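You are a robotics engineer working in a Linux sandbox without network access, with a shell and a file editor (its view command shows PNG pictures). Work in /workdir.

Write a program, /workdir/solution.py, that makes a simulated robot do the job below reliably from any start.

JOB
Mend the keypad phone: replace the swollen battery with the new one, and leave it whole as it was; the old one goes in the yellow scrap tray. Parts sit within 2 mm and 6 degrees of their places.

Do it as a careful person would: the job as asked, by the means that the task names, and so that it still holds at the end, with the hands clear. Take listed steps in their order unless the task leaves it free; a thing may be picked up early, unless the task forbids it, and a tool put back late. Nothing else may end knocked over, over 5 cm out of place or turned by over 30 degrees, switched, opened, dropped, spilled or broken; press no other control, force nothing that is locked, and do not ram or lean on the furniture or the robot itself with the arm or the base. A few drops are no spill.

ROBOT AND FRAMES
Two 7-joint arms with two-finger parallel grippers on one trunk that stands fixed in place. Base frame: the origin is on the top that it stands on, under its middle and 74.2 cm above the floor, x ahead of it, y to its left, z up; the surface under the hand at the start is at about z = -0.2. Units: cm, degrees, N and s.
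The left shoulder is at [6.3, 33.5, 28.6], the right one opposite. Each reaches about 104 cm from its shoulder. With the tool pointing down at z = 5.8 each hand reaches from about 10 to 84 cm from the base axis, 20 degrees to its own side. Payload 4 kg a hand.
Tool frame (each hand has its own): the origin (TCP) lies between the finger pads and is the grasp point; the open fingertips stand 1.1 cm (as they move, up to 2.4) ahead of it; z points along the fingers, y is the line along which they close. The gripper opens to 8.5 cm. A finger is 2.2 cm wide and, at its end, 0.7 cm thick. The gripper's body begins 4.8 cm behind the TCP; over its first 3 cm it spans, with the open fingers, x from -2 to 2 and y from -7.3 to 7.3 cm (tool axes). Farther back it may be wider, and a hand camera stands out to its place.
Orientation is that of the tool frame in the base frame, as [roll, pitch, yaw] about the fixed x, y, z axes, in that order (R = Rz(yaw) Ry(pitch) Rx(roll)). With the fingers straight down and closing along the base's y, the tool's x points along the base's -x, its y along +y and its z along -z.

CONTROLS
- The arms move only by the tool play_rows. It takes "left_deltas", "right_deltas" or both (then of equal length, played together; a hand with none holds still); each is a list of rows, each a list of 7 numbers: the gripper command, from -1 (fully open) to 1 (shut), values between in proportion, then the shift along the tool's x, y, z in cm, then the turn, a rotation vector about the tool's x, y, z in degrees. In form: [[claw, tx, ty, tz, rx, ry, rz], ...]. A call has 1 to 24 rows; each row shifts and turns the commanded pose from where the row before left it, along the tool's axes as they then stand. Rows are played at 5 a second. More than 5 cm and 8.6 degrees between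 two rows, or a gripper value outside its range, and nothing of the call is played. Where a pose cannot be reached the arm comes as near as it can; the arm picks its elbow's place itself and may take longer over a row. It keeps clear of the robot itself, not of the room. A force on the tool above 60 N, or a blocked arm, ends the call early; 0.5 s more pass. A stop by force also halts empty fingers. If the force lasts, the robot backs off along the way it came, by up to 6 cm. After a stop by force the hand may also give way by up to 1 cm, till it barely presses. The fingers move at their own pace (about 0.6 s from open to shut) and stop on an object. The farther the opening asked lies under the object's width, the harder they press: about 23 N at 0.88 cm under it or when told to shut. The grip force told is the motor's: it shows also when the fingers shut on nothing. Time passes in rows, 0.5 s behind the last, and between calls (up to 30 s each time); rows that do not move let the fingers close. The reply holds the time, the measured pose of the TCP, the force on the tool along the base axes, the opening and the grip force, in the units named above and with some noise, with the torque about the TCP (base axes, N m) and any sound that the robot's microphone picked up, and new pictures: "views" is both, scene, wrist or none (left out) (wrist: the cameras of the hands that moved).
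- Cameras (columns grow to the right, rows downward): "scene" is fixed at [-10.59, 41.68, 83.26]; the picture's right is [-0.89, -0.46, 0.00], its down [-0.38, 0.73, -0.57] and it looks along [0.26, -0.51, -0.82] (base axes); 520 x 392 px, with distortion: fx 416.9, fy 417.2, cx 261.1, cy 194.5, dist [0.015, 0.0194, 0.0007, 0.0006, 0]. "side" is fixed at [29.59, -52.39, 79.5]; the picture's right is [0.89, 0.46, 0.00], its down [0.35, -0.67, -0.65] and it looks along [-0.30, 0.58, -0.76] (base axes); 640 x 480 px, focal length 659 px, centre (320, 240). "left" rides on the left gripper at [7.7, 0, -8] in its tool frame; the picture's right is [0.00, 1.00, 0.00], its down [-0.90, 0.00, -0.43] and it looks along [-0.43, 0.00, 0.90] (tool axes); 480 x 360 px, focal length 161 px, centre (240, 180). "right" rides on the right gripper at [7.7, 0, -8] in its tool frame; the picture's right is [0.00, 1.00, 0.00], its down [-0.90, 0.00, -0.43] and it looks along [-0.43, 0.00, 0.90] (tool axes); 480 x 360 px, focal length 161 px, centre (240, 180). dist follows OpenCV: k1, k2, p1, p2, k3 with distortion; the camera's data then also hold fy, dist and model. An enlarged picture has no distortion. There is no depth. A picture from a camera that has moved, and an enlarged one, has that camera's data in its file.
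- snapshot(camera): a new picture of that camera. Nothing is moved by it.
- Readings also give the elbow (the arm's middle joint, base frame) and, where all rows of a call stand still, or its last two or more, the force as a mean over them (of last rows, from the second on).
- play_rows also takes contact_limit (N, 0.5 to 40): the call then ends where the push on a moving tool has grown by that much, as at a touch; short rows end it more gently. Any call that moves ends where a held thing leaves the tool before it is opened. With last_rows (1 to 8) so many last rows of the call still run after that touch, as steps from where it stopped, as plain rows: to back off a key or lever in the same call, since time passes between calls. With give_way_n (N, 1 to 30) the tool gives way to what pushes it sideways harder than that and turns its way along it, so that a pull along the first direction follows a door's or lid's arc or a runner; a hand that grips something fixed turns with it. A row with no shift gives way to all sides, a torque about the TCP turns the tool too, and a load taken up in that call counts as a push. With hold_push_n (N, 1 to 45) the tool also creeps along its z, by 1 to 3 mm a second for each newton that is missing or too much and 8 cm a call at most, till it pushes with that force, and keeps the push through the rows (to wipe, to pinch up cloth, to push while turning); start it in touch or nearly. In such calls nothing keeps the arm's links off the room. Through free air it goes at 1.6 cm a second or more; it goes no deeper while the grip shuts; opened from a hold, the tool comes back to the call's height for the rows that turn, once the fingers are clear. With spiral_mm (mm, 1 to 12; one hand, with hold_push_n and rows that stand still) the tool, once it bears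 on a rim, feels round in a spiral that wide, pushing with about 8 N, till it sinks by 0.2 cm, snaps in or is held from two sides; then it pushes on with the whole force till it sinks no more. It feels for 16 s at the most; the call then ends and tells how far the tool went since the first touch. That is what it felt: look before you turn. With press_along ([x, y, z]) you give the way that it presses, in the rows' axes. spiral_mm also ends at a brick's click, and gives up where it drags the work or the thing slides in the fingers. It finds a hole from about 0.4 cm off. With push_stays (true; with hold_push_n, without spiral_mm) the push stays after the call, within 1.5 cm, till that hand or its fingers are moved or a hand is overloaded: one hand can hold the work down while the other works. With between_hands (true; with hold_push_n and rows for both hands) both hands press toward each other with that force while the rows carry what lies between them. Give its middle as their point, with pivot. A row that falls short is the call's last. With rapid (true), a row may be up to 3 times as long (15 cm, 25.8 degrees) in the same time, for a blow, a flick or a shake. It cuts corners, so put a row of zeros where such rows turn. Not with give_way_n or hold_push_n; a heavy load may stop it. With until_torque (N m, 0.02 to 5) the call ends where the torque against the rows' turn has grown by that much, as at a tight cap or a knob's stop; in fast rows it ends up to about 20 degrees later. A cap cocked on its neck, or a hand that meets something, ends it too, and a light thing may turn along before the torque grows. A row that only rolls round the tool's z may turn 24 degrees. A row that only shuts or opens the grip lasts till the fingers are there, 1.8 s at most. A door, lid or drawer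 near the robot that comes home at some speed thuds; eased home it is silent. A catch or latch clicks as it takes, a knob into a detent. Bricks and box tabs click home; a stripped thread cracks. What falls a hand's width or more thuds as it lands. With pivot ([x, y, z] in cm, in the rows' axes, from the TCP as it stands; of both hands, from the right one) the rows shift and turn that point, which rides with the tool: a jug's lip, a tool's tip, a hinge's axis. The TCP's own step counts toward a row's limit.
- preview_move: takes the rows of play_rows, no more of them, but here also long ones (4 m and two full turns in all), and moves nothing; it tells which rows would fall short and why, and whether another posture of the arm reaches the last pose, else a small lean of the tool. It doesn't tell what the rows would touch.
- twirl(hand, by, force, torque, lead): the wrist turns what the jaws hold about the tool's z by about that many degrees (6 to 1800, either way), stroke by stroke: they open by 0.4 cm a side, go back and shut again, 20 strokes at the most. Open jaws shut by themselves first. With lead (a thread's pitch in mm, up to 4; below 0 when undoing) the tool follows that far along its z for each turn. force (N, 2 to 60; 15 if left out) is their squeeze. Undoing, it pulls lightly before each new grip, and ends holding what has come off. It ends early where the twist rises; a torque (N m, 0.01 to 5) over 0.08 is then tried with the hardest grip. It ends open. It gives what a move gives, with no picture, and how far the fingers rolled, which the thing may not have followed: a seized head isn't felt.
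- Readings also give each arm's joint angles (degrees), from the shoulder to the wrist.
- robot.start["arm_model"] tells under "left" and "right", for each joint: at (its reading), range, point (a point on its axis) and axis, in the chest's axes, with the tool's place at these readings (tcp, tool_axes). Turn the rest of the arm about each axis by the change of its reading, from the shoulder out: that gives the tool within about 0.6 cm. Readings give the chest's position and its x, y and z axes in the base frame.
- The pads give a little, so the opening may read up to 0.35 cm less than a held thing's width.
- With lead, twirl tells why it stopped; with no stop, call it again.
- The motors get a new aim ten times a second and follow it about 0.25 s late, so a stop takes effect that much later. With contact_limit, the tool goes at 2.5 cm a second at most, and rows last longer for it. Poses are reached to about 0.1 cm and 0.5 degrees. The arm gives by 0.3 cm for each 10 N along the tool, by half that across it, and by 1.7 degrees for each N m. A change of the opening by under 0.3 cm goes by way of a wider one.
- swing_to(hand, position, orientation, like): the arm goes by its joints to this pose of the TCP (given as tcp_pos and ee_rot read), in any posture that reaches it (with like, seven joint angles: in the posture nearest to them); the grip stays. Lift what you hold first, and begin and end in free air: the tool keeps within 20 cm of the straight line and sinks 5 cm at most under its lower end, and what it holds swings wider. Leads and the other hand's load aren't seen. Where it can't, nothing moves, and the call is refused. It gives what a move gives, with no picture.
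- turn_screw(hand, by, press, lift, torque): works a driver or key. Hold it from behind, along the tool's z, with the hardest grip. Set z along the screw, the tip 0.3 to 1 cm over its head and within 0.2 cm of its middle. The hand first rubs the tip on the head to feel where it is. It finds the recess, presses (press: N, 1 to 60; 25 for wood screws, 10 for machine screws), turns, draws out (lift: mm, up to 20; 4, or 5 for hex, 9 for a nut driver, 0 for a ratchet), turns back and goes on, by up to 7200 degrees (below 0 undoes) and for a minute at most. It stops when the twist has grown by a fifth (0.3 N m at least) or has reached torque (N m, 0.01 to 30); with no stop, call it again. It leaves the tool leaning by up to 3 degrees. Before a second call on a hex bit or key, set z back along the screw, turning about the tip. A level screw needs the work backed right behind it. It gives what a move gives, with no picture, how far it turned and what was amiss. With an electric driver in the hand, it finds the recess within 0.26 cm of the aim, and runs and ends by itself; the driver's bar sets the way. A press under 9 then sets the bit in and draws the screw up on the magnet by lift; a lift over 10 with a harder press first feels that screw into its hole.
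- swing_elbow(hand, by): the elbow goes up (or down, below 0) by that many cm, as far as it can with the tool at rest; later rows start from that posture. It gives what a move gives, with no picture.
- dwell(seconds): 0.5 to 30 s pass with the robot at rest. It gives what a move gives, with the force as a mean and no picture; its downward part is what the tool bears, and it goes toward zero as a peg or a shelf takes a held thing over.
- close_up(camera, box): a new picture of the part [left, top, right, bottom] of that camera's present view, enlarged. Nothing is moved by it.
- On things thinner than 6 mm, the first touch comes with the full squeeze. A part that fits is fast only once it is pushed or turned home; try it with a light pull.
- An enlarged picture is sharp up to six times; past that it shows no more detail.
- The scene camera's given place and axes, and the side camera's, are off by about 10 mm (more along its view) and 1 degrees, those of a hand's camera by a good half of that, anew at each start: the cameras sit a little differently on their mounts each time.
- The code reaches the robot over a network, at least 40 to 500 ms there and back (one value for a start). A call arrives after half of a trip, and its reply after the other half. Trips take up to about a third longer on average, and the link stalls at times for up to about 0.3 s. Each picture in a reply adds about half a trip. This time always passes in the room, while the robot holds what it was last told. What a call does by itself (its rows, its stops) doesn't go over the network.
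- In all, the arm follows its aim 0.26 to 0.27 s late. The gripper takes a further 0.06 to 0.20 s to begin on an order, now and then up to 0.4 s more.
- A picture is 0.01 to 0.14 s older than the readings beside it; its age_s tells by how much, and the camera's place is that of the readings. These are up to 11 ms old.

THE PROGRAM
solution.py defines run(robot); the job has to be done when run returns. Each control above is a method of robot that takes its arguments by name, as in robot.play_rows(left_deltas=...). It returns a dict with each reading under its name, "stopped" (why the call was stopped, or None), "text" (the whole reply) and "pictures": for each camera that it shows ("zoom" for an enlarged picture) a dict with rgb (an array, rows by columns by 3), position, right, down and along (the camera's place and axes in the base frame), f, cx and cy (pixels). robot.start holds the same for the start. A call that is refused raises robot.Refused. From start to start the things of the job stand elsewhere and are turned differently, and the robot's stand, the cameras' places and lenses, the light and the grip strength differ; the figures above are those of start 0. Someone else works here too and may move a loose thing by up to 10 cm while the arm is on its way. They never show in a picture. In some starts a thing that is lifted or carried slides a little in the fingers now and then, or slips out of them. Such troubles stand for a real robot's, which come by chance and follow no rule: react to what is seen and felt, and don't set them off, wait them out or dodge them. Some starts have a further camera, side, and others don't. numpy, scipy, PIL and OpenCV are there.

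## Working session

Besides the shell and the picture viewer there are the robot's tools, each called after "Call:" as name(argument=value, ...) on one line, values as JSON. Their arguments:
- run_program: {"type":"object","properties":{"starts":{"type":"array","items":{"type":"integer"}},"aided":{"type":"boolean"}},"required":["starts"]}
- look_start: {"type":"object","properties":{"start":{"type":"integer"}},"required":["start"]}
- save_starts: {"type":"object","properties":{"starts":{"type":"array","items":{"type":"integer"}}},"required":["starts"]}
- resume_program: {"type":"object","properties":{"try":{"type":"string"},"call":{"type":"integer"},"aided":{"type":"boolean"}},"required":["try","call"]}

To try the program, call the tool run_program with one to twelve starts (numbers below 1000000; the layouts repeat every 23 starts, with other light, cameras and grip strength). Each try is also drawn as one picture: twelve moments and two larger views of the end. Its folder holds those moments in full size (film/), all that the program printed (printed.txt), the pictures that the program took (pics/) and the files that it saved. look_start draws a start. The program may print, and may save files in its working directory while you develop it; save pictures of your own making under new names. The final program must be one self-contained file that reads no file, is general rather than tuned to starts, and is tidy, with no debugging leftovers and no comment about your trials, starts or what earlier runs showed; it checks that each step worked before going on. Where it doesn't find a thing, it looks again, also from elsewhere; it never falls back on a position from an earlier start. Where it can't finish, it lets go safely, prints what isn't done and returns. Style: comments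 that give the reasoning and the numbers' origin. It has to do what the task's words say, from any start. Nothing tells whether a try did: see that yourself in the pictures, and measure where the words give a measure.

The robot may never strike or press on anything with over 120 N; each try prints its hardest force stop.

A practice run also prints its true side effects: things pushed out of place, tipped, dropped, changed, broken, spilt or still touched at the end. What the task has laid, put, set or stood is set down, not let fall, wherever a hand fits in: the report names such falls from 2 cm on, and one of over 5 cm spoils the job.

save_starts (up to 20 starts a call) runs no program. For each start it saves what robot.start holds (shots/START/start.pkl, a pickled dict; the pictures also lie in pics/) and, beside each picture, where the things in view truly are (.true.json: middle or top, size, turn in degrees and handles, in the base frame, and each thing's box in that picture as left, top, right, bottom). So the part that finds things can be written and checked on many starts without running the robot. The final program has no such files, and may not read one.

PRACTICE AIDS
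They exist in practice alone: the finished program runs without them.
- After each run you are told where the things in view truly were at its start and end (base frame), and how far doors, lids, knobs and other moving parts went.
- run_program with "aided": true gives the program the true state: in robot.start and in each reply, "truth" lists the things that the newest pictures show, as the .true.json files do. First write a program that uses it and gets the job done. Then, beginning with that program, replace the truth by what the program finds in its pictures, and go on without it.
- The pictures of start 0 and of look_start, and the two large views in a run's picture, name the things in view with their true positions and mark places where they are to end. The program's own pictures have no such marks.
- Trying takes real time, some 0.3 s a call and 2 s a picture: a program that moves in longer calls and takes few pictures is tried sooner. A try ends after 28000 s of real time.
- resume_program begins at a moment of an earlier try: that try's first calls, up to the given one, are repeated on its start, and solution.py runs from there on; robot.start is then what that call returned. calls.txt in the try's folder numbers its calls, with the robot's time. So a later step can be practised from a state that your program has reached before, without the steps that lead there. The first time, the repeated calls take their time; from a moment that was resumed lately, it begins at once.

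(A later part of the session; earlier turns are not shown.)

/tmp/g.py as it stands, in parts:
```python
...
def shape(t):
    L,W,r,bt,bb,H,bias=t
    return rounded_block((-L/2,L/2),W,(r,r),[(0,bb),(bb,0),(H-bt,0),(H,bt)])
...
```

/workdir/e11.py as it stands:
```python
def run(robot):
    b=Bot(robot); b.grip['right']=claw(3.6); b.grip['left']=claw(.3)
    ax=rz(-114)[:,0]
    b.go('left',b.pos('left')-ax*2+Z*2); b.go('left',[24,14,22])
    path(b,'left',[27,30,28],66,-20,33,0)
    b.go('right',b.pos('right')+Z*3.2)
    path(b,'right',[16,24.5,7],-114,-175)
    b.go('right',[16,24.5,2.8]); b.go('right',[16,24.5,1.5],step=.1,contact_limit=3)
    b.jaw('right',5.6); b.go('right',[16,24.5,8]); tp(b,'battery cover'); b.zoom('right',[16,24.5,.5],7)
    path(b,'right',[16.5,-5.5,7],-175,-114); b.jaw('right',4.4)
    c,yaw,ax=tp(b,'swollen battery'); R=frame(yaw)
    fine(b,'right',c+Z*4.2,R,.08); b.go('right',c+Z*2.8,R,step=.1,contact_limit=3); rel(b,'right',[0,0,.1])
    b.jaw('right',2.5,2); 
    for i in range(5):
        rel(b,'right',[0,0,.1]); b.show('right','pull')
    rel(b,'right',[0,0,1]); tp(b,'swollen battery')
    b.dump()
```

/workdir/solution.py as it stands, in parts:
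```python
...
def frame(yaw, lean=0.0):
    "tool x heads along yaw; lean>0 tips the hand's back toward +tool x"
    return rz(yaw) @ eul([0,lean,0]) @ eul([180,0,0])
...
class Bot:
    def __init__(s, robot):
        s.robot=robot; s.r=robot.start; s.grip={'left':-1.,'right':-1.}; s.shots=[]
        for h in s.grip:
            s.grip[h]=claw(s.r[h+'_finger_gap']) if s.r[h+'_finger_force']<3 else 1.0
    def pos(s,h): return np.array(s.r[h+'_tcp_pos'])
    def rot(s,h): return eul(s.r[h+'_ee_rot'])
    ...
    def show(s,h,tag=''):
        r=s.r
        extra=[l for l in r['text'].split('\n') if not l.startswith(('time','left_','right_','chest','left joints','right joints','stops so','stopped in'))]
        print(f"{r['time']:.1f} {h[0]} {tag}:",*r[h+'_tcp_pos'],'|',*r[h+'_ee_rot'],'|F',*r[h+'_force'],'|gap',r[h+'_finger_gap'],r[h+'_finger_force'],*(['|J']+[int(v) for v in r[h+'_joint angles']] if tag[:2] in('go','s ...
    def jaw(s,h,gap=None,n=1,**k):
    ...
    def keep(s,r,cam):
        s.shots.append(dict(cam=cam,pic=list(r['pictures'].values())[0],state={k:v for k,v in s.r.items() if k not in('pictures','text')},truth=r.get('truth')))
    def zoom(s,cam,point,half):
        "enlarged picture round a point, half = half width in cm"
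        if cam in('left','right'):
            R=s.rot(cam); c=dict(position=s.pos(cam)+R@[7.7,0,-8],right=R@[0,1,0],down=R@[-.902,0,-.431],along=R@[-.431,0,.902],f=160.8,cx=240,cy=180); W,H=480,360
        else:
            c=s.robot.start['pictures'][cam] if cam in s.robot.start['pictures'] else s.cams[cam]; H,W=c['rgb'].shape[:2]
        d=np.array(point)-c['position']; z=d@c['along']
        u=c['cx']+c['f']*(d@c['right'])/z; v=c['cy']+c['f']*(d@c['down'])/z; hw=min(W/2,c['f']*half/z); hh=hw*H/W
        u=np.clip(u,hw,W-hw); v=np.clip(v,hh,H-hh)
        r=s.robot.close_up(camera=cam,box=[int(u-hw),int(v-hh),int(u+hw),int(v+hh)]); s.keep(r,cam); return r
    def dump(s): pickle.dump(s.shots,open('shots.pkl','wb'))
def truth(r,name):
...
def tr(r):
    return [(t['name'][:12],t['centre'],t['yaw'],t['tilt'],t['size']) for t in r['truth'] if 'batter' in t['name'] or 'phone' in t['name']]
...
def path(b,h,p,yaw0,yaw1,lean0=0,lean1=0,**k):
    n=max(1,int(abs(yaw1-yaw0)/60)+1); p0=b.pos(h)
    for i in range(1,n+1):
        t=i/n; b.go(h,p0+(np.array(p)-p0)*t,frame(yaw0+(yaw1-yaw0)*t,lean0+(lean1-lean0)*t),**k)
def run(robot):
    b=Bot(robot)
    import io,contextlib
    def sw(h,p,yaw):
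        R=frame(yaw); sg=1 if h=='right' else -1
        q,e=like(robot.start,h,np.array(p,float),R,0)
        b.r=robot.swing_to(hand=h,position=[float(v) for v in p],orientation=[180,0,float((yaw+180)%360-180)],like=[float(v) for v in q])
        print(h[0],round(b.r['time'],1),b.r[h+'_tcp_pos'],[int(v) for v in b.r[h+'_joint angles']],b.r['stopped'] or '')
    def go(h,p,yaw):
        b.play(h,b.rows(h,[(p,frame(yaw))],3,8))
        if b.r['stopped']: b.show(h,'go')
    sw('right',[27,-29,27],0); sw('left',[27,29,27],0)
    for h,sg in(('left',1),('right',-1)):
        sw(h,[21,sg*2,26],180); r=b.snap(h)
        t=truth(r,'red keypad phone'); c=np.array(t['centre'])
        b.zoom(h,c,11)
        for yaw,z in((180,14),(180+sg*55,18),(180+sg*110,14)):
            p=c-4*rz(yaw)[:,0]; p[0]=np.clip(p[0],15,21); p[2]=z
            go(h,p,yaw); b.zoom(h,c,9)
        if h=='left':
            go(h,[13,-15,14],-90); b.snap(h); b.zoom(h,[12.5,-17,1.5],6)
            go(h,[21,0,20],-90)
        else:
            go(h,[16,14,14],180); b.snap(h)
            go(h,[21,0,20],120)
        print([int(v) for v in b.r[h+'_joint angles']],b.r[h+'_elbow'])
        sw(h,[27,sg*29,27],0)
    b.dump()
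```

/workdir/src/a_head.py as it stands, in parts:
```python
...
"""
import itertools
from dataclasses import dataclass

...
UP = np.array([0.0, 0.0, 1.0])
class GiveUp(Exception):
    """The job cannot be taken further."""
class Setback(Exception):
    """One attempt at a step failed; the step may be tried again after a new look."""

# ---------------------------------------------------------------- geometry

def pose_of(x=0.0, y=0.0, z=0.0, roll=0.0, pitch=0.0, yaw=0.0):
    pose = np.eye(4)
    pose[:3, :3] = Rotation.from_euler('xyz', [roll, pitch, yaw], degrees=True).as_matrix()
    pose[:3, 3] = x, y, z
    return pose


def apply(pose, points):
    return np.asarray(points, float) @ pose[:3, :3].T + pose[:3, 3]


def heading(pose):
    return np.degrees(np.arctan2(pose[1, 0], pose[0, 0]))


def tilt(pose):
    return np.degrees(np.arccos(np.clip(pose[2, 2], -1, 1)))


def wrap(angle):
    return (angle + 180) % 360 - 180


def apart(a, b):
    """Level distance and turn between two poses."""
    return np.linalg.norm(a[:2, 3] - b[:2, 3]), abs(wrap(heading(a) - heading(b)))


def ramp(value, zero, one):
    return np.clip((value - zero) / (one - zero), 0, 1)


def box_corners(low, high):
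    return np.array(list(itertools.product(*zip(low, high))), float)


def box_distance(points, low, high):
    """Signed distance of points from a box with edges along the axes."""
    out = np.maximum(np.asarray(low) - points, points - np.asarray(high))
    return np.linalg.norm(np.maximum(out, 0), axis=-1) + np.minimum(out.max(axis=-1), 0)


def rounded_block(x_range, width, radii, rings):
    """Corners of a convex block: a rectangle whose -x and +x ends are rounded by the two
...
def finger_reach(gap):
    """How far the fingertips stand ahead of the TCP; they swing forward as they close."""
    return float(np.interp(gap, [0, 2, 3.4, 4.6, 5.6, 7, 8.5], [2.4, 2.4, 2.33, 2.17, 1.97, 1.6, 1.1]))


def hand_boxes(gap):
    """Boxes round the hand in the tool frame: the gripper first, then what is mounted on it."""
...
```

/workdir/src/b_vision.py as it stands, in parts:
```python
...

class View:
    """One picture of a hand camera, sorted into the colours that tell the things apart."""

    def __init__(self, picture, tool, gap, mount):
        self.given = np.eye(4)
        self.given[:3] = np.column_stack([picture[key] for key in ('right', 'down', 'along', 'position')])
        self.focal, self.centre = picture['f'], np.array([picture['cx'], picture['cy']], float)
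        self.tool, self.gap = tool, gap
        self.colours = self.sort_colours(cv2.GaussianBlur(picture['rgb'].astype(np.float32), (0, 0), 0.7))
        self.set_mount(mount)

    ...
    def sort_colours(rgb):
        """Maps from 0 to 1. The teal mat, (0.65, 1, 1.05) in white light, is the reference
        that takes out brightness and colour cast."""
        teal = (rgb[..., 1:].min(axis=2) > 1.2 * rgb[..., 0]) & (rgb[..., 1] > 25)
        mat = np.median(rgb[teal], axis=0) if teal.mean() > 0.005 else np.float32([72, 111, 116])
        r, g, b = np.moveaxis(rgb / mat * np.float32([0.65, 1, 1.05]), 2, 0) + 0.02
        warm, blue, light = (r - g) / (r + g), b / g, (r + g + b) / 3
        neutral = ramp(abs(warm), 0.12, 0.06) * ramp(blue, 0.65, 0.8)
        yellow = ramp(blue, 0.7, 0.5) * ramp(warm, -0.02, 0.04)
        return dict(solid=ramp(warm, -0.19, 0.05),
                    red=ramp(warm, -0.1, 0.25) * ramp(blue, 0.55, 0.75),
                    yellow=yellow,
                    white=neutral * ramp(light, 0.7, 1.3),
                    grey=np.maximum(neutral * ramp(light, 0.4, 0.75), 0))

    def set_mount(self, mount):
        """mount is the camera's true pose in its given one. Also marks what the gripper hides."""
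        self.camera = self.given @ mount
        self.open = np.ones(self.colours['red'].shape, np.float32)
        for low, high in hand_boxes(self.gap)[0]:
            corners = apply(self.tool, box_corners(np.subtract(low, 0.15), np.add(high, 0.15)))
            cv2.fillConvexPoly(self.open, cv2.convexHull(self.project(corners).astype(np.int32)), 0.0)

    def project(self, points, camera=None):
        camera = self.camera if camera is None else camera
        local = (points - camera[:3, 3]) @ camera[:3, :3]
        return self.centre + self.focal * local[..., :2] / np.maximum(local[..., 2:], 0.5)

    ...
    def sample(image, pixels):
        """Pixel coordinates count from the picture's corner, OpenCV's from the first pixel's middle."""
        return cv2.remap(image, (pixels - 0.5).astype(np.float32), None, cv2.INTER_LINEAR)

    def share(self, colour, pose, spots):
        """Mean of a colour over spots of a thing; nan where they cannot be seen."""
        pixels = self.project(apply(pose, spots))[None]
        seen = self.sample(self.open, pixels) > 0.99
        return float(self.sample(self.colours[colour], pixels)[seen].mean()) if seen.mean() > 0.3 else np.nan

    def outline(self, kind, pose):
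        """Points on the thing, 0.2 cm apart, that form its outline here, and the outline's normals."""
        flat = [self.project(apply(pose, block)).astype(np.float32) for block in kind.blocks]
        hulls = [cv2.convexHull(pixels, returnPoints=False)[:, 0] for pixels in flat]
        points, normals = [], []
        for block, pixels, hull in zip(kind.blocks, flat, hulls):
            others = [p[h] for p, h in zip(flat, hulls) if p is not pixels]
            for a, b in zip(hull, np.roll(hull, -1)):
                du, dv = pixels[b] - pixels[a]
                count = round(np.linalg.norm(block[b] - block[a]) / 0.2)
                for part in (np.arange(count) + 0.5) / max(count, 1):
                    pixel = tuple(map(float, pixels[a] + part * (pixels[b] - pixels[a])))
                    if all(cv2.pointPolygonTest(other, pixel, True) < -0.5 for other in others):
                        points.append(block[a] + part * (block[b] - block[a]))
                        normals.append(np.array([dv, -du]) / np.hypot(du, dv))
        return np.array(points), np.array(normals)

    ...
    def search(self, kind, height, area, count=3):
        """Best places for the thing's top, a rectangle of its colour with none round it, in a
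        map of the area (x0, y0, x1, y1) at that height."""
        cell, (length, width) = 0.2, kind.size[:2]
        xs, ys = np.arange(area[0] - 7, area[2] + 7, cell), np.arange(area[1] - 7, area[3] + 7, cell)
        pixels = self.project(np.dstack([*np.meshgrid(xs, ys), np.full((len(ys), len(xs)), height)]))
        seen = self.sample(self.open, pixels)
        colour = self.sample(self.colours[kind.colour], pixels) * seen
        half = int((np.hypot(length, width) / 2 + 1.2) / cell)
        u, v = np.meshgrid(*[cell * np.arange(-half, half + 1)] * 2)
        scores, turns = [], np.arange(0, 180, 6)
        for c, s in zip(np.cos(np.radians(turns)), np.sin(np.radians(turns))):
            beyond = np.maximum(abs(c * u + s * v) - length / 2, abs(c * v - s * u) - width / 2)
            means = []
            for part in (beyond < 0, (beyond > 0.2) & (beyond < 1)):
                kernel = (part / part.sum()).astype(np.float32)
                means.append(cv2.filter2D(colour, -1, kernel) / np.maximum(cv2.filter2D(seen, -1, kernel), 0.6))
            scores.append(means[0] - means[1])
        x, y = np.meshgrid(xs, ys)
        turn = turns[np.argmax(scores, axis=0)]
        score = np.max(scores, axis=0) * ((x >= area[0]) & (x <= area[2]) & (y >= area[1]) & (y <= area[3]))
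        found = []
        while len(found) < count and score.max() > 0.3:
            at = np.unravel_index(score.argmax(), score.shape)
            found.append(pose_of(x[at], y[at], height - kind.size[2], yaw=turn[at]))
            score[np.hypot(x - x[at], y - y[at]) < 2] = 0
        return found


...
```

```bash
cd /workdir; python3 - <<'E'
s=open('src/b_vision.py').read()
old=s[s.index("        neutral = ramp(abs(warm)"):s.index("    def set_mount")]
new='''        # warm is -0.2 on the mat, 0 on grey and over 0.2 on the phone; blue is 1 on all of
        # these, 0.7 on the wooden bench and 0.4 on the tray; light is 0.7 on the grey pad.
        neutral = ramp(abs(warm), 0.12, 0.06) * ramp(blue, 0.72, 0.85)
        return dict(teal=ramp(warm, -0.08, -0.15) * ramp(blue, 0.85, 0.95),
                    solid=ramp(warm, -0.19, 0.05) * ramp(blue, 0.72, 0.85),
                    red=ramp(warm, -0.1, 0.25) * ramp(blue, 0.72, 0.85),
                    yellow=ramp(blue, 0.65, 0.48) * ramp(warm, -0.02, 0.04),
                    gold=ramp(blue, 0.92, 0.7) * ramp(warm, 0.25, 0.15) * ramp(light, 0.4, 0.6),
                    white=neutral * ramp(light, 0.7, 1.3),
                    grey=neutral * ramp(light, 0.4, 0.75))

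'''
s=s.replace(old,new)
s=s.replace('''    def project(self, points, camera=None):''','''    def hide(self, kind, pose):
        """Marks what a thing in the foreground hides."""
        corners = apply(pose, box_corners(kind.box[0] - 0.15, kind.box[1] + 0.15))
        cv2.fillConvexPoly(self.open, cv2.convexHull(self.project(corners).astype(np.int32)), 0.0)

    def project(self, points, camera=None):''')
s=s.replace('''    def outline(self, kind, pose):''','''    def shows(self, kind, pose):
        """By how much the least clear of the kind's signs is met there; below 0 where one is not."""
        margins = [sense * (self.share(colour, pose, spots) - bound) for colour, spots, sense, bound in kind.signs]
        return float(np.nan_to_num(margins, nan=-1).min())

    def outline(self, kind, pose):''')
s+='''def recognise(kind, guess, view):
    """The thing's pose if the view shows it within some 3 cm of the guess, else None."""
    x, y, z = guess[:3, 3]
    starts = itertools.chain([guess], view.search(kind, z + kind.size[2], (x - 3, y - 3, x + 3, y + 3)))
    for start in starts:
        # The outline is much the same either way round; where the signs are too, the guess decides.
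        ways = sorted([start, start @ pose_of(yaw=180)], key=lambda way: apart(way, guess)[1])
        fits = [fit(kind, way, [view], LOOSE) for way in ways]
        clearness = [view.shows(kind, pose) if match > 0.6 else -1 for pose, match in fits]
        pose, match = fits[clearness[1] > max(clearness[0] + 0.15, 0)]
        if match > 0.6 and view.shows(kind, pose) > 0:
            level, level_match = fit(kind, pose_of(*pose[:2, 3], yaw=heading(pose)), [view], LEVEL)
            on_mat = abs(pose[2, 3]) < 0.4 and tilt(pose) < 6 and level_match > match - 0.1
            return level if on_mat else pose
    return None


def find_mat(view):
    """The mat's extent (x0, y0, x1, y1): the largest teal patch of the bench."""
    x, y = np.meshgrid(np.arange(-15, 45, 0.25), np.arange(-45, 45, 0.25))
    teal = view.sample(view.colours['teal'], view.project(np.dstack([x, y, 0 * x]))) > 0.5
    count, labels = cv2.connectedComponents(cv2.morphologyEx(teal.astype(np.uint8), cv2.MORPH_CLOSE, np.ones((3, 3))))
    if count < 2:
        raise GiveUp('the work mat is not in sight')
    mat = labels == 1 + np.bincount(labels[labels > 0] - 1).argmax()
    return x[mat].min(), y[mat].min(), np.percentile(x[mat], 99.5), y[mat].max()


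'''
s=s.replace('''        found = []
        while len(found) < count and score.max() > 0.3:
            at = np.unravel_index(score.argmax(), score.shape)
            found.append(pose_of(x[at], y[at], height - kind.size[2], yaw=turn[at]))
            score[np.hypot(x - x[at], y - y[at]) < 2] = 0
        return found
''','''        for _ in range(count):
            at = np.unravel_index(score.argmax(), score.shape)
            if score[at] < 0.25:
                return
            yield pose_of(x[at], y[at], height - kind.size[2], yaw=turn[at])
            score[np.hypot(x - x[at], y - y[at]) < 2] = 0
''')
s=s.replace('''class View:''','''# How far a thing may be off a guess (x, y, z, roll, pitch, yaw in its own axes).
LOOSE = (2, 2, 1, 8, 8, 10)
LEVEL = (2, 2, 1e-3, 1e-3, 1e-3, 10)
GRIPPED = (1, 0.3, 0.3, 2, 6, 2)


class View:''')
open('src/b_vision.py','w').write(s)
E
cat > src/a_kinds.py <<'E'
# ---------------------------------------------------------------- the things

@dataclass(eq=False)
class Kind:
    """A thing's own frame lies under its middle, with x along it, away from the lens or contacts."""
    name: str
    size: tuple
    colour: str = ''      # the map in which it stands out
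    blocks: tuple = ()    # convex pieces that give its outline
    signs: tuple = ()     # (colour, spots, +1 or -1, bound): its share there is over or under the bound
    tips: float = 0.0     # height of the fingertips over its underside when it is gripped
    grips: tuple = ()     # (shift along x, lean) of the hand, best first

    @property
    def box(self):
        return np.multiply(self.size, (-0.5, -0.5, 0)), np.multiply(self.size, (0.5, 0.5, 1))

    def footprint(self, margin=0.0):
        length, width = self.size[0] / 2 + margin, self.size[1] / 2 + margin
        return patch((-length, length), (-width, width), 0, 9)


def patch(x_range, y_range, z, count=7):
    return np.array(list(itertools.product(np.linspace(*x_range, count), np.linspace(*y_range, count), [z])))


def grips(shifts, leans):
    return tuple(sorted(itertools.product(shifts, leans), key=lambda g: abs(g[0]) / max(shifts) + abs(g[1]) / 20))


# Sizes and features as measured on the parts in calibrated close-ups.
LENS_RING = np.array([[-4.17 + 0.36 * np.cos(a), 0.36 * np.sin(a), 1.7] for a in np.arange(12) * np.pi / 6])
PHONE_GRIPS = grips((0, 2, -2, 3.2, -3.2, 4.2, -4.2), (0, 12, -12, 22, -22, 32, -32))
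PART_GRIPS = grips((0, 1.2, -1.2), (0, 12, -12, 22, -22))
BATTERY_BLOCK = rounded_block((-2.35, 2.65), 3.4, (0.05, 0.1), [(0, 0), (0.55, 0), (0.6, 0.05)])

PHONE = Kind('phone', (10.8, 4.6, 1.7), 'red',
             (rounded_block((-5.43, 5.43), 4.65, (0.7, 0.7), [(0, 0.6), (0.6, 0), (1.62, 0), (1.7, 0.08)]),),
             (('red', patch((-1.5, 4.5), (-1.7, 1.7), 1.7), 1, 0.6), ('red', LENS_RING, -1, 0.65)),
             0.3, PHONE_GRIPS)
OPEN_PHONE = Kind('open phone', (10.8, 4.6, 1.7), 'solid',
                  (rounded_block((-5.43, 5.43), 4.65, (0.7, 0.7), [(0, 0.6), (0.6, 0), (0.9, 0)]),
                   rounded_block((-5.43, -2.2), 4.65, (0.7, 0.7), [(0.6, 0), (1.55, 0), (1.7, 0.15)])),
                  (('red', patch((-4.9, -2.7), (-1.7, 1.7), 1.7), 1, 0.6),
                   ('red', patch((0, 4.5), (-1.5, 1.5), 1.3), -1, 0.5)),
                  0.2, PHONE_GRIPS)
COVER = Kind('cover', (7.6, 4.6, 0.8), 'red',
             (rounded_block((-3.8, 3.83), 4.65, (0.15, 0.7), [(0, 0), (0.72, 0), (0.8, 0.08)]),),
             (('red', patch((-3.3, 3.3), (-1.8, 1.8), 0.8), 1, 0.75),),
             0.2, grips((0, 1.5, -1.5, 2.5, -2.5), (0, 12, -12, 22, -22)))
NEW_BATTERY = Kind('new battery', (5.3, 3.4, 0.6), 'white', (BATTERY_BLOCK,),
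                   (('white', patch((-2, 2.3), (-1.4, 1.4), 0.6, 15), 1, 0.4),
                    ('gold', patch((-2.55, -2.45), (0.35, 1.3), 0.6), 1, 0.15)),
                   0.15, PART_GRIPS)
OLD_BATTERY = Kind('swollen battery', (5.3, 3.4, 0.65), 'grey', (BATTERY_BLOCK,),
                   (('grey', patch((-2, 2.3), (-1.4, 1.4), 0.6, 15), 1, 0.4),
                    ('gold', patch((0.9, 2.1), (-1.3, -0.4), 0.6), 1, 0.4)),
                   0.15, PART_GRIPS)
TRAY = Kind('scrap tray', (12.5, 10.0, 3.0), 'yellow',
            (rounded_block((-6.25, 6.25), 10, (1, 1), [(0, 0.3), (3, 0)]),),
            (('yellow', patch((-5, 5), (-4, 4), 2), 1, 0.45),))

# Where the parts sit in the phone's frame.
BAY = pose_of(1.45, 0, 0.9)
COVER_SEAT = pose_of(1.6, 0, 0.9)
TRAY_FLOOR = 0.4


E
cat > src/c_arm.py <<'E'
# ---------------------------------------------------------------- moving
# A stance is a tool pose as [x, y, z, roll, pitch, yaw] with the yaw not wrapped, so that
# blending two stances turns the wrist the way that stays within its range.

UPPER_ARM, FOREARM, WRIST_TO_TCP = 42.1, 31.4, 31.0
APPROACH = 6.0    # from this far back the camera sees a thing whole between the open fingers


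def stance_axes(stances):
    return Rotation.from_euler('xyz', np.asarray(stances)[..., 3:], degrees=True).as_matrix()


def backed(stance, distance=APPROACH):
    """The stance drawn back along the fingers."""
    return stance - np.r_[distance * stance_axes(stance)[:, 2], 0, 0, 0]


def raised(stance, height):
    return stance + np.r_[height * UP, 0, 0, 0]


def blend(stances, step=1.5, turn=8.0):
    """The way through the stances, in steps of at most so many cm and degrees."""
    way = [stances[0]]
    for a, b in zip(stances, stances[1:]):
        count = np.ceil(max(np.linalg.norm(b[:3] - a[:3]) / step, abs(b[3:] - a[3:]).sum() / turn))
        way.extend(np.linspace(a, b, int(count) + 1)[1:])
    return np.array(way)


class Link:
    """The robot with its newest readings and the sounds heard since they were last cleared."""

    def __init__(self, robot):
        self.robot, self.readings, self.heard = robot, robot.start, ''

    def call(self, control, **arguments):
        try:
            reply = getattr(self.robot, control)(**arguments)
        except self.robot.Refused as refusal:
            raise Setback(f'{control} was refused: {refusal}') from refusal
        if 'left_tcp_pos' in reply:
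            self.readings = reply
        self.heard += ' '.join(line for line in reply['text'].splitlines() if 'heard' in line)
        return reply


class Arm:
    def __init__(self, link, name):
        self.link, self.name = link, name
        self.side = 1 if name == 'left' else -1
        self.shoulder = np.array([6.0, 33.0 * self.side, 28.6])
        self.opening = 8.5
        self.held = None      # the kind between the fingers
        self.grip = None      # the tool's pose in that thing's frame
        self.lens = link.readings['pictures'][name]
        self.camera_in_tool = np.linalg.inv(self.tool) @ camera_pose(self.lens)
        self.mount, self.calibrated = np.eye(4), False

    def reading(self, name):
        return np.array(self.link.readings[f'{self.name}_{name}'], float)

    @property
    def tool(self):
        return pose_of(*self.reading('tcp_pos'), *self.reading('ee_rot'))

    @property
    def stance(self):
        return self.stance_for(self.tool, self.reading('joint angles')[6])

    def azimuth(self, wrist):
        return np.degrees(np.arctan2(wrist[..., 1] - self.shoulder[1], wrist[..., 0] - self.shoulder[0]))

    def stance_for(self, tool, last_joint=0.0):
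        """The stance of a tool pose, with the last joint within half a turn of last_joint. With the
        elbow up, that joint stands at the angle between azimuth and yaw, less 4 degrees."""
        roll, pitch, yaw = Rotation.from_matrix(tool[:3, :3]).as_euler('xyz', degrees=True)
        middle = self.azimuth(apply(tool, -WRIST_TO_TCP * UP)) - self.side * (last_joint + 4)
        return np.r_[tool[:3, 3], roll % 360, pitch, middle + wrap(yaw - middle)]

    def postures(self, stances):
        """Joint angles with the elbow straight up; the forearm's roll is left at 0."""
        axes = stance_axes(stances)
        wrist = stances[:, :3] - WRIST_TO_TCP * axes[:, :, 2]
        span = np.linalg.norm(wrist - self.shoulder, axis=1)
        inner = np.arccos(np.clip((UPPER_ARM ** 2 + span ** 2 - FOREARM ** 2) / (2 * UPPER_ARM * span), -1, 1))
        bend = np.arccos(np.clip((span ** 2 - UPPER_ARM ** 2 - FOREARM ** 2) / (2 * UPPER_ARM * FOREARM), -1, 1))
        slope = np.arccos((wrist[:, 2] - self.shoulder[2]) / span) - inner
        azimuth = self.azimuth(wrist)
        out = np.column_stack([np.cos(np.radians(azimuth)), np.sin(np.radians(azimuth)), 0 * span])
        forearm = np.einsum('ni,nij->nj', out * np.sin(slope + bend)[:, None] + np.outer(np.cos(slope + bend), UP), axes)
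        twist = stances[:, 5] - azimuth
        twist += wrap(np.degrees(np.arctan2(forearm[:, 1], forearm[:, 0])) - twist)
        return np.column_stack([-self.side * azimuth, np.degrees(slope), 0 * span, np.degrees(bend), 0 * span,
                                np.degrees(np.arccos(np.clip(forearm[:, 2], -1, 1))), -self.side * twist - 4])

    def reaches(self, stances):
        """The elbow bends to 145 degrees. Past 150 on the last joint the arm swings its elbow out
        instead, which clears the wall behind the bench for some 25 degrees more."""
        angles = self.postures(np.atleast_2d(stances))
        return bool(((angles[:, 3:] >= [20, 0, 10, -150]) & (angles[:, 3:] <= [142, 0, 110, 176])).all())

    def swing(self, stance):
        """By the joints to a stance in free air; this also brings the arm into its elbow-up posture."""
        reply = self.link.call('swing_to', hand=self.name, position=stance[:3].tolist(),
                               orientation=wrap(stance[3:]).tolist(), like=self.postures(stance[None])[0].tolist())
        if reply['stopped']:
            raise Setback(f"the {self.name} arm was stopped: {reply['stopped']}")

    def play(self, steps, **options):
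        """Plays the steps; True if they ended at a touch."""
        rows = [[1 - self.opening / 4.25, *map(float, step)] for step in steps]
        for first in range(0, len(rows), 24):
            stopped = self.link.call('play_rows', **{f'{self.name}_deltas': rows[first:first + 24]}, **options)['stopped']
            if self.held and not self.grips(self.held):
                kind, self.held = self.held, None
                raise Dropped(kind, self.tool @ np.linalg.inv(self.grip))
            if stopped and not options:
                raise Setback(f'the {self.name} arm was stopped: {stopped}')
            if stopped:
                return True
        return False

    def follow(self, stances, step=3.0, touch=None):
        """Goes through the stances by step cm a row. With touch (N) it ends where it meets something."""
        poses = [pose_of(*stance) for stance in blend([self.stance, *stances], step)]
        changes = [np.linalg.inv(a) @ b for a, b in zip(poses, poses[1:])]
        steps = [[*change[:3, 3], *Rotation.from_matrix(change[:3, :3]).as_rotvec(degrees=True)] for change in changes]
        touched = self.play(steps, **({'contact_limit': touch} if touch else {}))
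        if not touched and np.linalg.norm(self.stance[:3] - stances[-1][:3]) > 1.5:
            raise Setback(f'the {self.name} arm fell short of its aim')
        return touched

    def settle(self, stance, tolerance=0.07):
        """The joints stick by about 0.1 cm; damped corrections work that off."""
        for _ in range(6):
            error = stance - self.stance
            if abs(error[:3]).max() < tolerance and abs(error[3:]).max() < 0.6:
                return
            self.follow([self.stance + error * (1 if abs(error[:3]).max() > 0.3 else 0.7)], step=0.5)

    def lower(self, stance, force=4.0):
        """Feels straight down to the stance and up to 0.4 cm past it, steering out sideways drift
        as it goes. Returns how far over the stance it touched; -inf if it touched nothing."""
        unloaded = self.reading('force')[2]
        for _ in range(25):
            height = self.stance[2] - stance[2]
            if height < -0.4:
                break
            aim = self.stance + 0.7 * (stance - self.stance)
            aim[2] = self.stance[2] - max(0.3, height - 0.9)
            if self.follow([aim], step=0.12, touch=force) or self.reading('force')[2] - unloaded > force:
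                return self.stance[2] - stance[2]
        return -np.inf

    def nudge(self, shift):
        """A small slow shift along the base axes. Against something firm, 0.1 cm makes about 3 N."""
        count = int(np.ceil(np.linalg.norm(shift) / 0.1))
        self.play([[*np.array(shift) @ self.tool[:3, :3] / count, 0, 0, 0]] * count)

    def open(self, gap):
        self.held = None
        if abs(gap - self.opening) > 0.05:
            self.opening = gap
            self.play([[0] * 6])

    def close_on(self, kind, grip):
        """Asking for 1 cm under the width gives the full squeeze."""
        self.opening = kind.size[1] - 1.0
        self.play([[0] * 6] * 2)
        if not self.grips(kind):
            raise Setback(f"the fingers closed to {self.reading('finger_gap')} cm, not on the {kind.name}")
        self.held, self.grip = kind, grip

    def grips(self, kind):
        return abs(self.reading('finger_gap') - kind.size[1]) < 0.45 and self.reading('finger_force') > 5

    def look(self, kind=None, pose=None, margin=2.5):
        """The whole view, or a close-up of a thing at that pose; None if that is out of the view."""
        height, width = self.lens['rgb'].shape[:2]
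        middle, half = np.array([width, height]) / 2, width / 2
        if kind is not None:
            corners = apply(pose, box_corners(kind.box[0] - [margin, margin, 0], kind.box[1] + [margin, margin, 0]))
            local = apply(np.linalg.inv(self.tool @ self.camera_in_tool @ self.mount), corners)
            pixels = self.lens['f'] * local[:, :2] / np.maximum(local[:, 2:], 1) + [self.lens['cx'], self.lens['cy']]
            middle = (pixels.min(axis=0) + pixels.max(axis=0)) / 2
            half = np.clip((np.ptp(pixels, axis=0) * [1, width / height]).max() / 2, width / 12, width / 2)
        halves = np.array([half, half * height / width])
        middle = np.clip(middle, halves, [width, height] - halves)
        box = [int(round(edge)) for edge in (*(middle - halves), *(middle + halves))]
        picture = self.link.call('close_up', camera=self.name, box=box)['pictures']['zoom']
        return View(picture, self.tool, self.reading('finger_gap'), self.mount)


E
cat > src/d_plan.py <<'E'
# ---------------------------------------------------------------- planning

# The robot's own trunk: the plate that juts out over the mat and the mast on it, then the
# pedestal and the arms' feet as (x, y, radius, top).
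TRUNK_BOXES = [((-11, -2.8, 6.8), (8.3, 2.8, 9.8)), ((-11, -2.2, 9), (2.2, 2.2, 70))]
TRUNK_COLUMNS = [(0, 0, 5.4, 8), (6, 33, 4.8, 36), (6, -33, 4.8, 36)]
ROOMY, TIGHT = 0.7, 0.15    # clearances that a plan should have, and must have


@functools.cache
def hand_points(gap):
    """Points on the hand's surface, closer together on its small parts."""
    points = []
    for low, high in sum(hand_boxes(gap), []):
        spacing = 0.8 if np.subtract(high, low).max() < 4 else 1.8
        grid = np.array(list(itertools.product(*[np.linspace(a, b, int((b - a) / spacing) + 2) for a, b in zip(low, high)])))
        points.append(grid[box_distance(grid, low, high) > -1e-6])
    return np.vstack(points)


def carried(stances, points):
    """Points of the tool frame at each of the stances."""
    return np.einsum('nij,mj->nmi', stance_axes(stances), points) + stances[:, None, :3]


def grip_pose(kind, shift, lean, turn=0, tips=None):
    """The tool in the thing's frame, gripping across it. The lower corner of the 2.2 cm wide
    fingertips comes to the height tips."""
    height = (kind.tips if tips is None else tips) + 1.1 * abs(np.sin(np.radians(lean)))
    return pose_of(shift, 0, height, 180, lean, turn) @ pose_of(z=-finger_reach(kind.size[1]))


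def open_gap(kind):
    return kind.size[1] + 1.1


# Taking the cover off. The right hand grips its far half with the tips just over the seam, which
# is 0.9 cm up. The left leans in from beyond the lens, its tips either side of the lens on the
# phone's top; that leaves 1.5 cm between the hands.
PULL_GRIP = grip_pose(PHONE, 3.0, 0, tips=1.1)
HOLDER = pose_of(-3.7, 0, 1.7, 180, 33, 180) @ pose_of(-1.1, 0, -2.4)
HOLDER_GAP = 1.6


@dataclass
class Move:
    arm: Arm
    grip: np.ndarray
    goal: np.ndarray


class Bench:
    """What lies where, and which moves have room."""

    def __init__(self, mat):
        self.mat = mat
        self.lies = {}

    def beneath(self, pose):
        """The things that a part at this pose lies in or on. The tray is hollow, so it never counts."""
        return [kind for kind, there in self.lies.items() if kind is not TRAY
                and box_distance(apply(np.linalg.inv(there), pose[:3, 3])[:2], kind.box[0][:2], kind.box[1][:2]) < 0]

    def distance(self, kind, points, level=False):
        local = apply(np.linalg.inv(self.lies[kind]), points)
        outside = box_distance(local[..., :2], kind.box[0][:2], kind.box[1][:2])
        if level:
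            return outside
        if kind is TRAY:
            outside = abs(outside + 0.3) - 0.3
        over = local[..., 2] - kind.size[2]
        return np.hypot(np.maximum(outside, 0), np.maximum(over, 0)) + np.minimum(np.maximum(outside, over), 0)

    def fixed_distance(self, points):
        """Distance from the trunk and from the leaflet, which leans back by 35 degrees from behind
        the mat. Both are known to about 0.4 cm."""
        x, y, z = np.moveaxis(points, -1, 0)
        distances = [box_distance(points, *box).min() for box in TRUNK_BOXES]
        distances += [np.maximum(np.hypot(x - a, y - b) - radius, z - top).min() for a, b, radius, top in TRUNK_COLUMNS]
        return min(*distances, (0.82 * (self.mat[2] + 0.3 - x) + 0.57 * z).min()) - 0.4

    def room(self, arm, stances, gap, but=()):
        """The hand's least clearance on the way through the stances; -inf if out of reach."""
        way = blend(stances, 2.0, 15.0)
        if not arm.reaches(way):
            return -np.inf
        points = carried(way, hand_points(round(float(gap), 1))).reshape(-1, 3)
        low = points[points[:, 2] < points[:, 2].min() + 5]
        other_hand = box_distance(points * [1, -arm.side, 1], PARK[:3] - [7, 8, 2], PARK[:3] + [11, 8, 40]).min()
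        return min(self.fixed_distance(points), other_hand,
                   *[self.distance(kind, low).min() for kind in self.lies if kind not in but])

    def room_to_grip(self, arm, kind, pose, grip):
        stance = arm.stance_for(pose @ grip)
        return self.room(arm, [backed(stance), stance], open_gap(kind), [kind, *self.beneath(pose)])

    def is_free(self, kind, pose, margin):
        """Whether the thing could lie flat on the mat there with that margin to all others."""
        spots = apply(pose, kind.footprint())
        on_mat = (spots[:, :2] > self.mat[:2]).all() and (spots[:, :2] < self.mat[2:]).all()
        return (on_mat and self.fixed_distance(spots) > -0.4
                and all(self.distance(other, spots, level=True).min() > margin for other in self.lies if other is not kind))

    def free_places(self, kind, near, margin, turns):
        """Free places on the mat, nearest first; 20 degrees of turn count as 1 cm."""
        xs, ys = np.arange(self.mat[0], self.mat[2], 1.0), np.arange(self.mat[1], self.mat[3], 1.0)
        places = sorted(itertools.product(xs, ys, turns),
                        key=lambda p: np.hypot(p[0] - near[0, 3], p[1] - near[1, 3]) + abs(p[2]) / 20)
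        for x, y, turn in places:
            if all(self.distance(other, np.array([x, y, 0]), level=True) > margin + kind.size[1] / 2
                   for other in self.lies if other is not kind):
                pose = pose_of(x, y, yaw=heading(near) + turn)
                if self.is_free(kind, pose, margin):
                    yield pose

    def route(self, arm, kind, grip, start, end):
        """A carry from one stance to above another, or None. It stays just 0.6 cm over whatever
        is below, so that a part that slips lands flat and close by."""
        underside = apply(np.linalg.inv(grip), kind.footprint(margin=1.5))
        bends = [np.r_[x, y, (start + end)[2:] / 2] for x in (17, 19.5, 14) for y in np.linspace(start[1], end[1], 3)]
        routes = []
        for stances in [[start, end]] + [[start, bend, end] for bend in bends]:
            way = blend(stances, 1.0)
            points = carried(way, underside)
            below = np.zeros(len(way))
            for other, there in self.lies.items():
                if other is not kind:
                    over = self.distance(other, points, level=True).min(axis=1) < 0.3
                    below = np.maximum(below, over * (there[2, 3] + other.size[2]))
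            lowest = carried(way, apply(np.linalg.inv(grip), kind.footprint()))[..., 2].min(axis=1)
            below[0] = max(below[0], lowest[0])
            along = np.r_[0, np.cumsum(np.linalg.norm(np.diff(way[:, :2], axis=0), axis=1))]
            height = (below - abs(along - along[:, None])).max(axis=1) + 0.6
            way[:, 2] += height - lowest
            routes.append((along[-1] + 3 * height.max(), way))
        routes.sort(key=lambda route: route[0])
        rooms = []
        for _, way in routes:
            rooms.append(self.room(arm, way, kind.size[1], self.lies))
            if rooms[-1] > min(ROOMY, self.room(arm, way[:1], kind.size[1], self.lies) - 0.05,
                               self.room(arm, way[-1:], kind.size[1], self.lies) - 0.05) and rooms[-1] > 0:
                return way
        return routes[np.argmax(rooms)][1] if max(rooms) > 0 else None

    def can_carry(self, arm, kind, grip, start, goal, wanted):
        return (self.room_to_grip(arm, kind, goal, grip) > wanted
                and self.route(arm, kind, grip, start, arm.stance_for(goal @ grip)) is not None)

    def plan(self, kind, goals, arms, grips=None):
        """The first grip and goal for which a hand has room at both ends and between, or None."""
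        pose, goals = self.lies[kind], list(goals)
        choices = [(arm, grip_pose(kind, shift, lean, turn))
                   for shift, lean in grips or kind.grips for arm in arms for turn in (0, 180)]
        for wanted in (ROOMY, TIGHT):
            for arm, grip in choices:
                if self.room_to_grip(arm, kind, pose, grip) > wanted:
                    for goal in goals:
                        if self.can_carry(arm, kind, grip, arm.stance_for(pose @ grip), goal, wanted):
                            return Move(arm, grip, goal)
        return None

    def free_way(self, arm, goal):
        """A way for the empty hand: straight if that is clear, else higher and by the mat's middle."""
        start, gap = arm.stance, arm.opening
        ways = [[start, goal]]
        for rise in (0, 5, 10):
            top = max(start[2], goal[2]) + rise
            up, over = raised(start, top - start[2]), raised(goal, top - goal[2])
            ways += [[start, up, over, goal], [start, up, np.r_[18, (up + over)[1:] / 2], over, goal]]
        wanted = min(1.5, self.room(arm, [start], gap), self.room(arm, [goal], gap)) - 0.1
        for way in ways:
            if self.room(arm, way, gap) >= wanted:
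                return way[1:]
        raise Setback(f'there is no free way for the {arm.name} hand')


E
cat > src/e_job.py <<'E'
# ---------------------------------------------------------------- the job

# Stances of the left hand; those of the right are their mirror images.
PARK = np.array([28, 35, 27, 180, 0, 0.0])    # beside the mat, its camera turned away
LOOKOUTS = np.array([[17, 2, 26, 180, 0, -180], [19, -12, 20, 180, 0, -180],
                     [19, 13, 20, 180, 0, -180], [20, 6, 20, 180, 0, -100.0]])
# Where the phone suits both hands: the right wrist's range, the left elbow's, the trunk's plate
# and the leaflet hem it in from four sides. The others are for when something lies in the way.
WORK_PLACES = [pose_of(17 + x, -4.3 + y, yaw=-114 + turn)
               for turn in (0, -6) for y in (0, -1.5, 1.5, -3, 3) for x in (0, -0.7, 0.7)]
TRIES = 8


def mirrored(stance, arm):
    return stance * [1, arm.side, 1, 1, 1, arm.side]


class Job:
    def __init__(self, robot):
        self.link = Link(robot)
        self.left, self.right = Arm(self.link, 'left'), Arm(self.link, 'right')
        self.arm = None       # the arm over the mat; the other one is parked
        self.bench = None
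        self.phone = PHONE    # or OPEN_PHONE
        self.home = None      # where the phone was picked up from

    # ------------------------------------------------------------ looking

    def travel(self, stance):
        self.arm.follow(self.bench.free_way(self.arm, stance))

    def call_in(self, arm):
        """Makes this the working arm."""
        if self.arm is not arm:
            self.park()
            arm.open(8.5)
            arm.swing(mirrored(LOOKOUTS[0], arm))
            self.arm = arm
        if self.bench is None:
            self.bench = Bench(find_mat(arm.look()))
        if not arm.calibrated:
            self.calibrate()

    def park(self):
        if self.arm is not None:
            self.travel(np.r_[20, self.arm.side * 2, 22, 180, 0, np.clip(self.arm.stance[5], -180, 180)])
            self.arm.swing(mirrored(PARK, self.arm))
            self.arm = None

    def calibrate(self):
        """Five views of the phone, shifted and turned against each other, fix the camera's mounting
        to about 0.05 cm. They agree only if the phone lay still all along."""
        arm, kind = self.arm, self.phone
        for _ in range(4):
            x, y = self.find(kind)[:2, 3]
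            views, poses = [], []
            for stance in [LOOKOUTS[0]] + [np.r_[x_at, np.clip(arm.side * y + shift, -20, 14), 14, 180, 0, yaw]
                                           for x_at, shift, yaw in ((20, -9, -180), (20, 9, -180),
                                                                    (np.clip(x + 2, 16, 20), 10, -80),
                                                                    (np.clip(x + 2, 16, 20), 1, -60))]:
                self.travel(mirrored(stance, arm))
                views.append(arm.look(kind, self.bench.lies[kind], margin=3))
                poses.append(recognise(kind, self.bench.lies[kind], views[-1]))
                if poses[-1] is None:
                    break
            else:
                mount, pose, misfit = calibrate(kind, views, poses)
                if misfit < 0.1:
                    arm.mount, arm.calibrated, self.bench.lies[kind] = mount, True, pose
                    return
        raise Setback(f'the {arm.name} camera could not be calibrated')

    def see(self, kind, guess):
        """Looks for the thing near the guess without moving; notes and returns its pose, or None."""
        view = self.arm.look(kind, guess)
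        if self.arm.held:
            view.hide(self.arm.held, self.arm.tool @ np.linalg.inv(self.arm.grip))
        pose = recognise(kind, guess, view)
        if pose is not None:
            self.bench.lies[kind] = pose
        return pose

    def search(self, kind):
        """Looks for the thing all over the mat and its border without moving."""
        last = self.bench.lies.get(kind, pose_of())
        area = np.add(self.bench.mat, (-3, -5, 2, 5))
        for guess in self.arm.look().search(kind, np.clip(last[2, 3], 0, 1) + kind.size[2], area, count=4):
            if apart(guess, last)[1] > 90:
                guess = guess @ pose_of(yaw=180)
            if (pose := self.see(kind, guess)) is not None:
                return pose
        return None

    def find(self, kind):
        """Looks where the thing was last seen, then everywhere from one lookout after another."""
        if kind in self.bench.lies and (pose := self.see(kind, self.bench.lies[kind])) is not None:
            return pose
        for lookout in LOOKOUTS:
            self.travel(mirrored(lookout, self.arm))
            if (pose := self.search(kind)) is not None:
                return pose
        raise Setback(f'the {kind.name} is not to be seen')

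    def survey(self, *kinds):
        self.travel(mirrored(LOOKOUTS[0], self.arm))
        for kind in kinds:
            self.find(kind)

    # ------------------------------------------------------------ handling

    def take(self, kind, plan, find=None):
        """Grips the thing as plan() says. It is looked at from just above first; if it is not
        where the plan had it, the plan is made anew."""
        for _ in range(5):
            move, planned = plan(), self.bench.lies[kind]
            if move is None:
                raise Setback(f'no hand has room to move the {kind.name}')
            self.call_in(move.arm)
            self.arm.open(open_gap(kind))
            hover = backed(self.arm.stance_for(planned @ move.grip))
            self.travel(hover)
            pose = (find or self.find)(kind)
            shift, turn = apart(pose, planned)
            if shift < 0.6 and turn < 4 and abs(self.arm.stance - hover)[:3].max() < 1:
                break
        else:
            raise Setback(f'the {kind.name} is not seen twice at the same place')
        stance = self.arm.stance_for(pose @ move.grip, self.arm.reading('joint angles')[6])
        # The open fingertips stand higher than they will when closed, so a touch is no floor.
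        clear = backed(stance, kind.size[2] + 0.6)
        if self.arm.follow([backed(stance, APPROACH - 1), clear], step=0.5, touch=6):
            raise Setback(f'the fingers met something over the {kind.name}')
        self.arm.settle(clear, 0.12)
        if self.arm.follow([stance], step=0.15, touch=4):
            if self.arm.stance[2] - stance[2] > 0.3:
                raise Setback(f'the fingers met something beside the {kind.name}')
            self.arm.nudge(0.15 * UP)
        else:
            self.arm.settle(stance, 0.1)
        self.arm.close_on(kind, np.linalg.inv(pose) @ self.arm.tool)
        return move

    def carry(self, goal):
        """Brings the held thing to just above the goal; returns the stance that sets it down."""
        arm = self.arm
        end = arm.stance_for(goal @ arm.grip)
        way = self.bench.route(arm, arm.held, arm.grip, arm.stance, end)
        if way is None:
            raise Setback(f'there is no free way for the {arm.held.name}')
        arm.follow(way[:1], step=0.4)
        arm.follow(way, step=1.5)
        return end

    def release(self):
        arm, kind = self.arm, self.arm.held
        self.bench.lies[kind] = arm.tool @ np.linalg.inv(arm.grip)
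        arm.open(kind.size[1] + 0.9)
        arm.follow([backed(arm.stance, 1.5), backed(arm.stance)], step=1.0)

    def set_down(self, stance):
        """The slack allows for a thing that has slid or tipped in the fingers."""
        height = self.arm.lower(stance)
        if not -0.5 < height < 1.0:
            raise Setback(f'the {self.arm.held.name} did not come down on a flat place')
        self.release()

    def let_go(self):
        """After a setback: sets down what is held where it is, and lifts the hand clear."""
        arm = self.arm
        if arm is None:
            return
        if arm.held:
            arm.lower(raised(arm.stance, -(arm.tool @ np.linalg.inv(arm.grip))[2, 3]))
            self.release()
        elif arm.stance[2] < 8:
            arm.open(max(arm.opening, min(arm.reading('finger_gap') + 1.9, 8.5)))
            arm.follow([backed(arm.stance)], step=1.0)

    def persist(self, step):
        """Runs a step, and after a setback runs it again from a new look."""
        for attempt in range(TRIES):
            try:
                if attempt:
                    self.let_go()
                return step()
            except Dropped as drop:
                print(drop)
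                self.bench.lies[drop.kind] = pose_of(*drop.pose[:2, 3], yaw=heading(drop.pose))
            except Setback as setback:
                print(setback)
        raise GiveUp(f'{TRIES} attempts failed')

    # ------------------------------------------------------------ the phone's place

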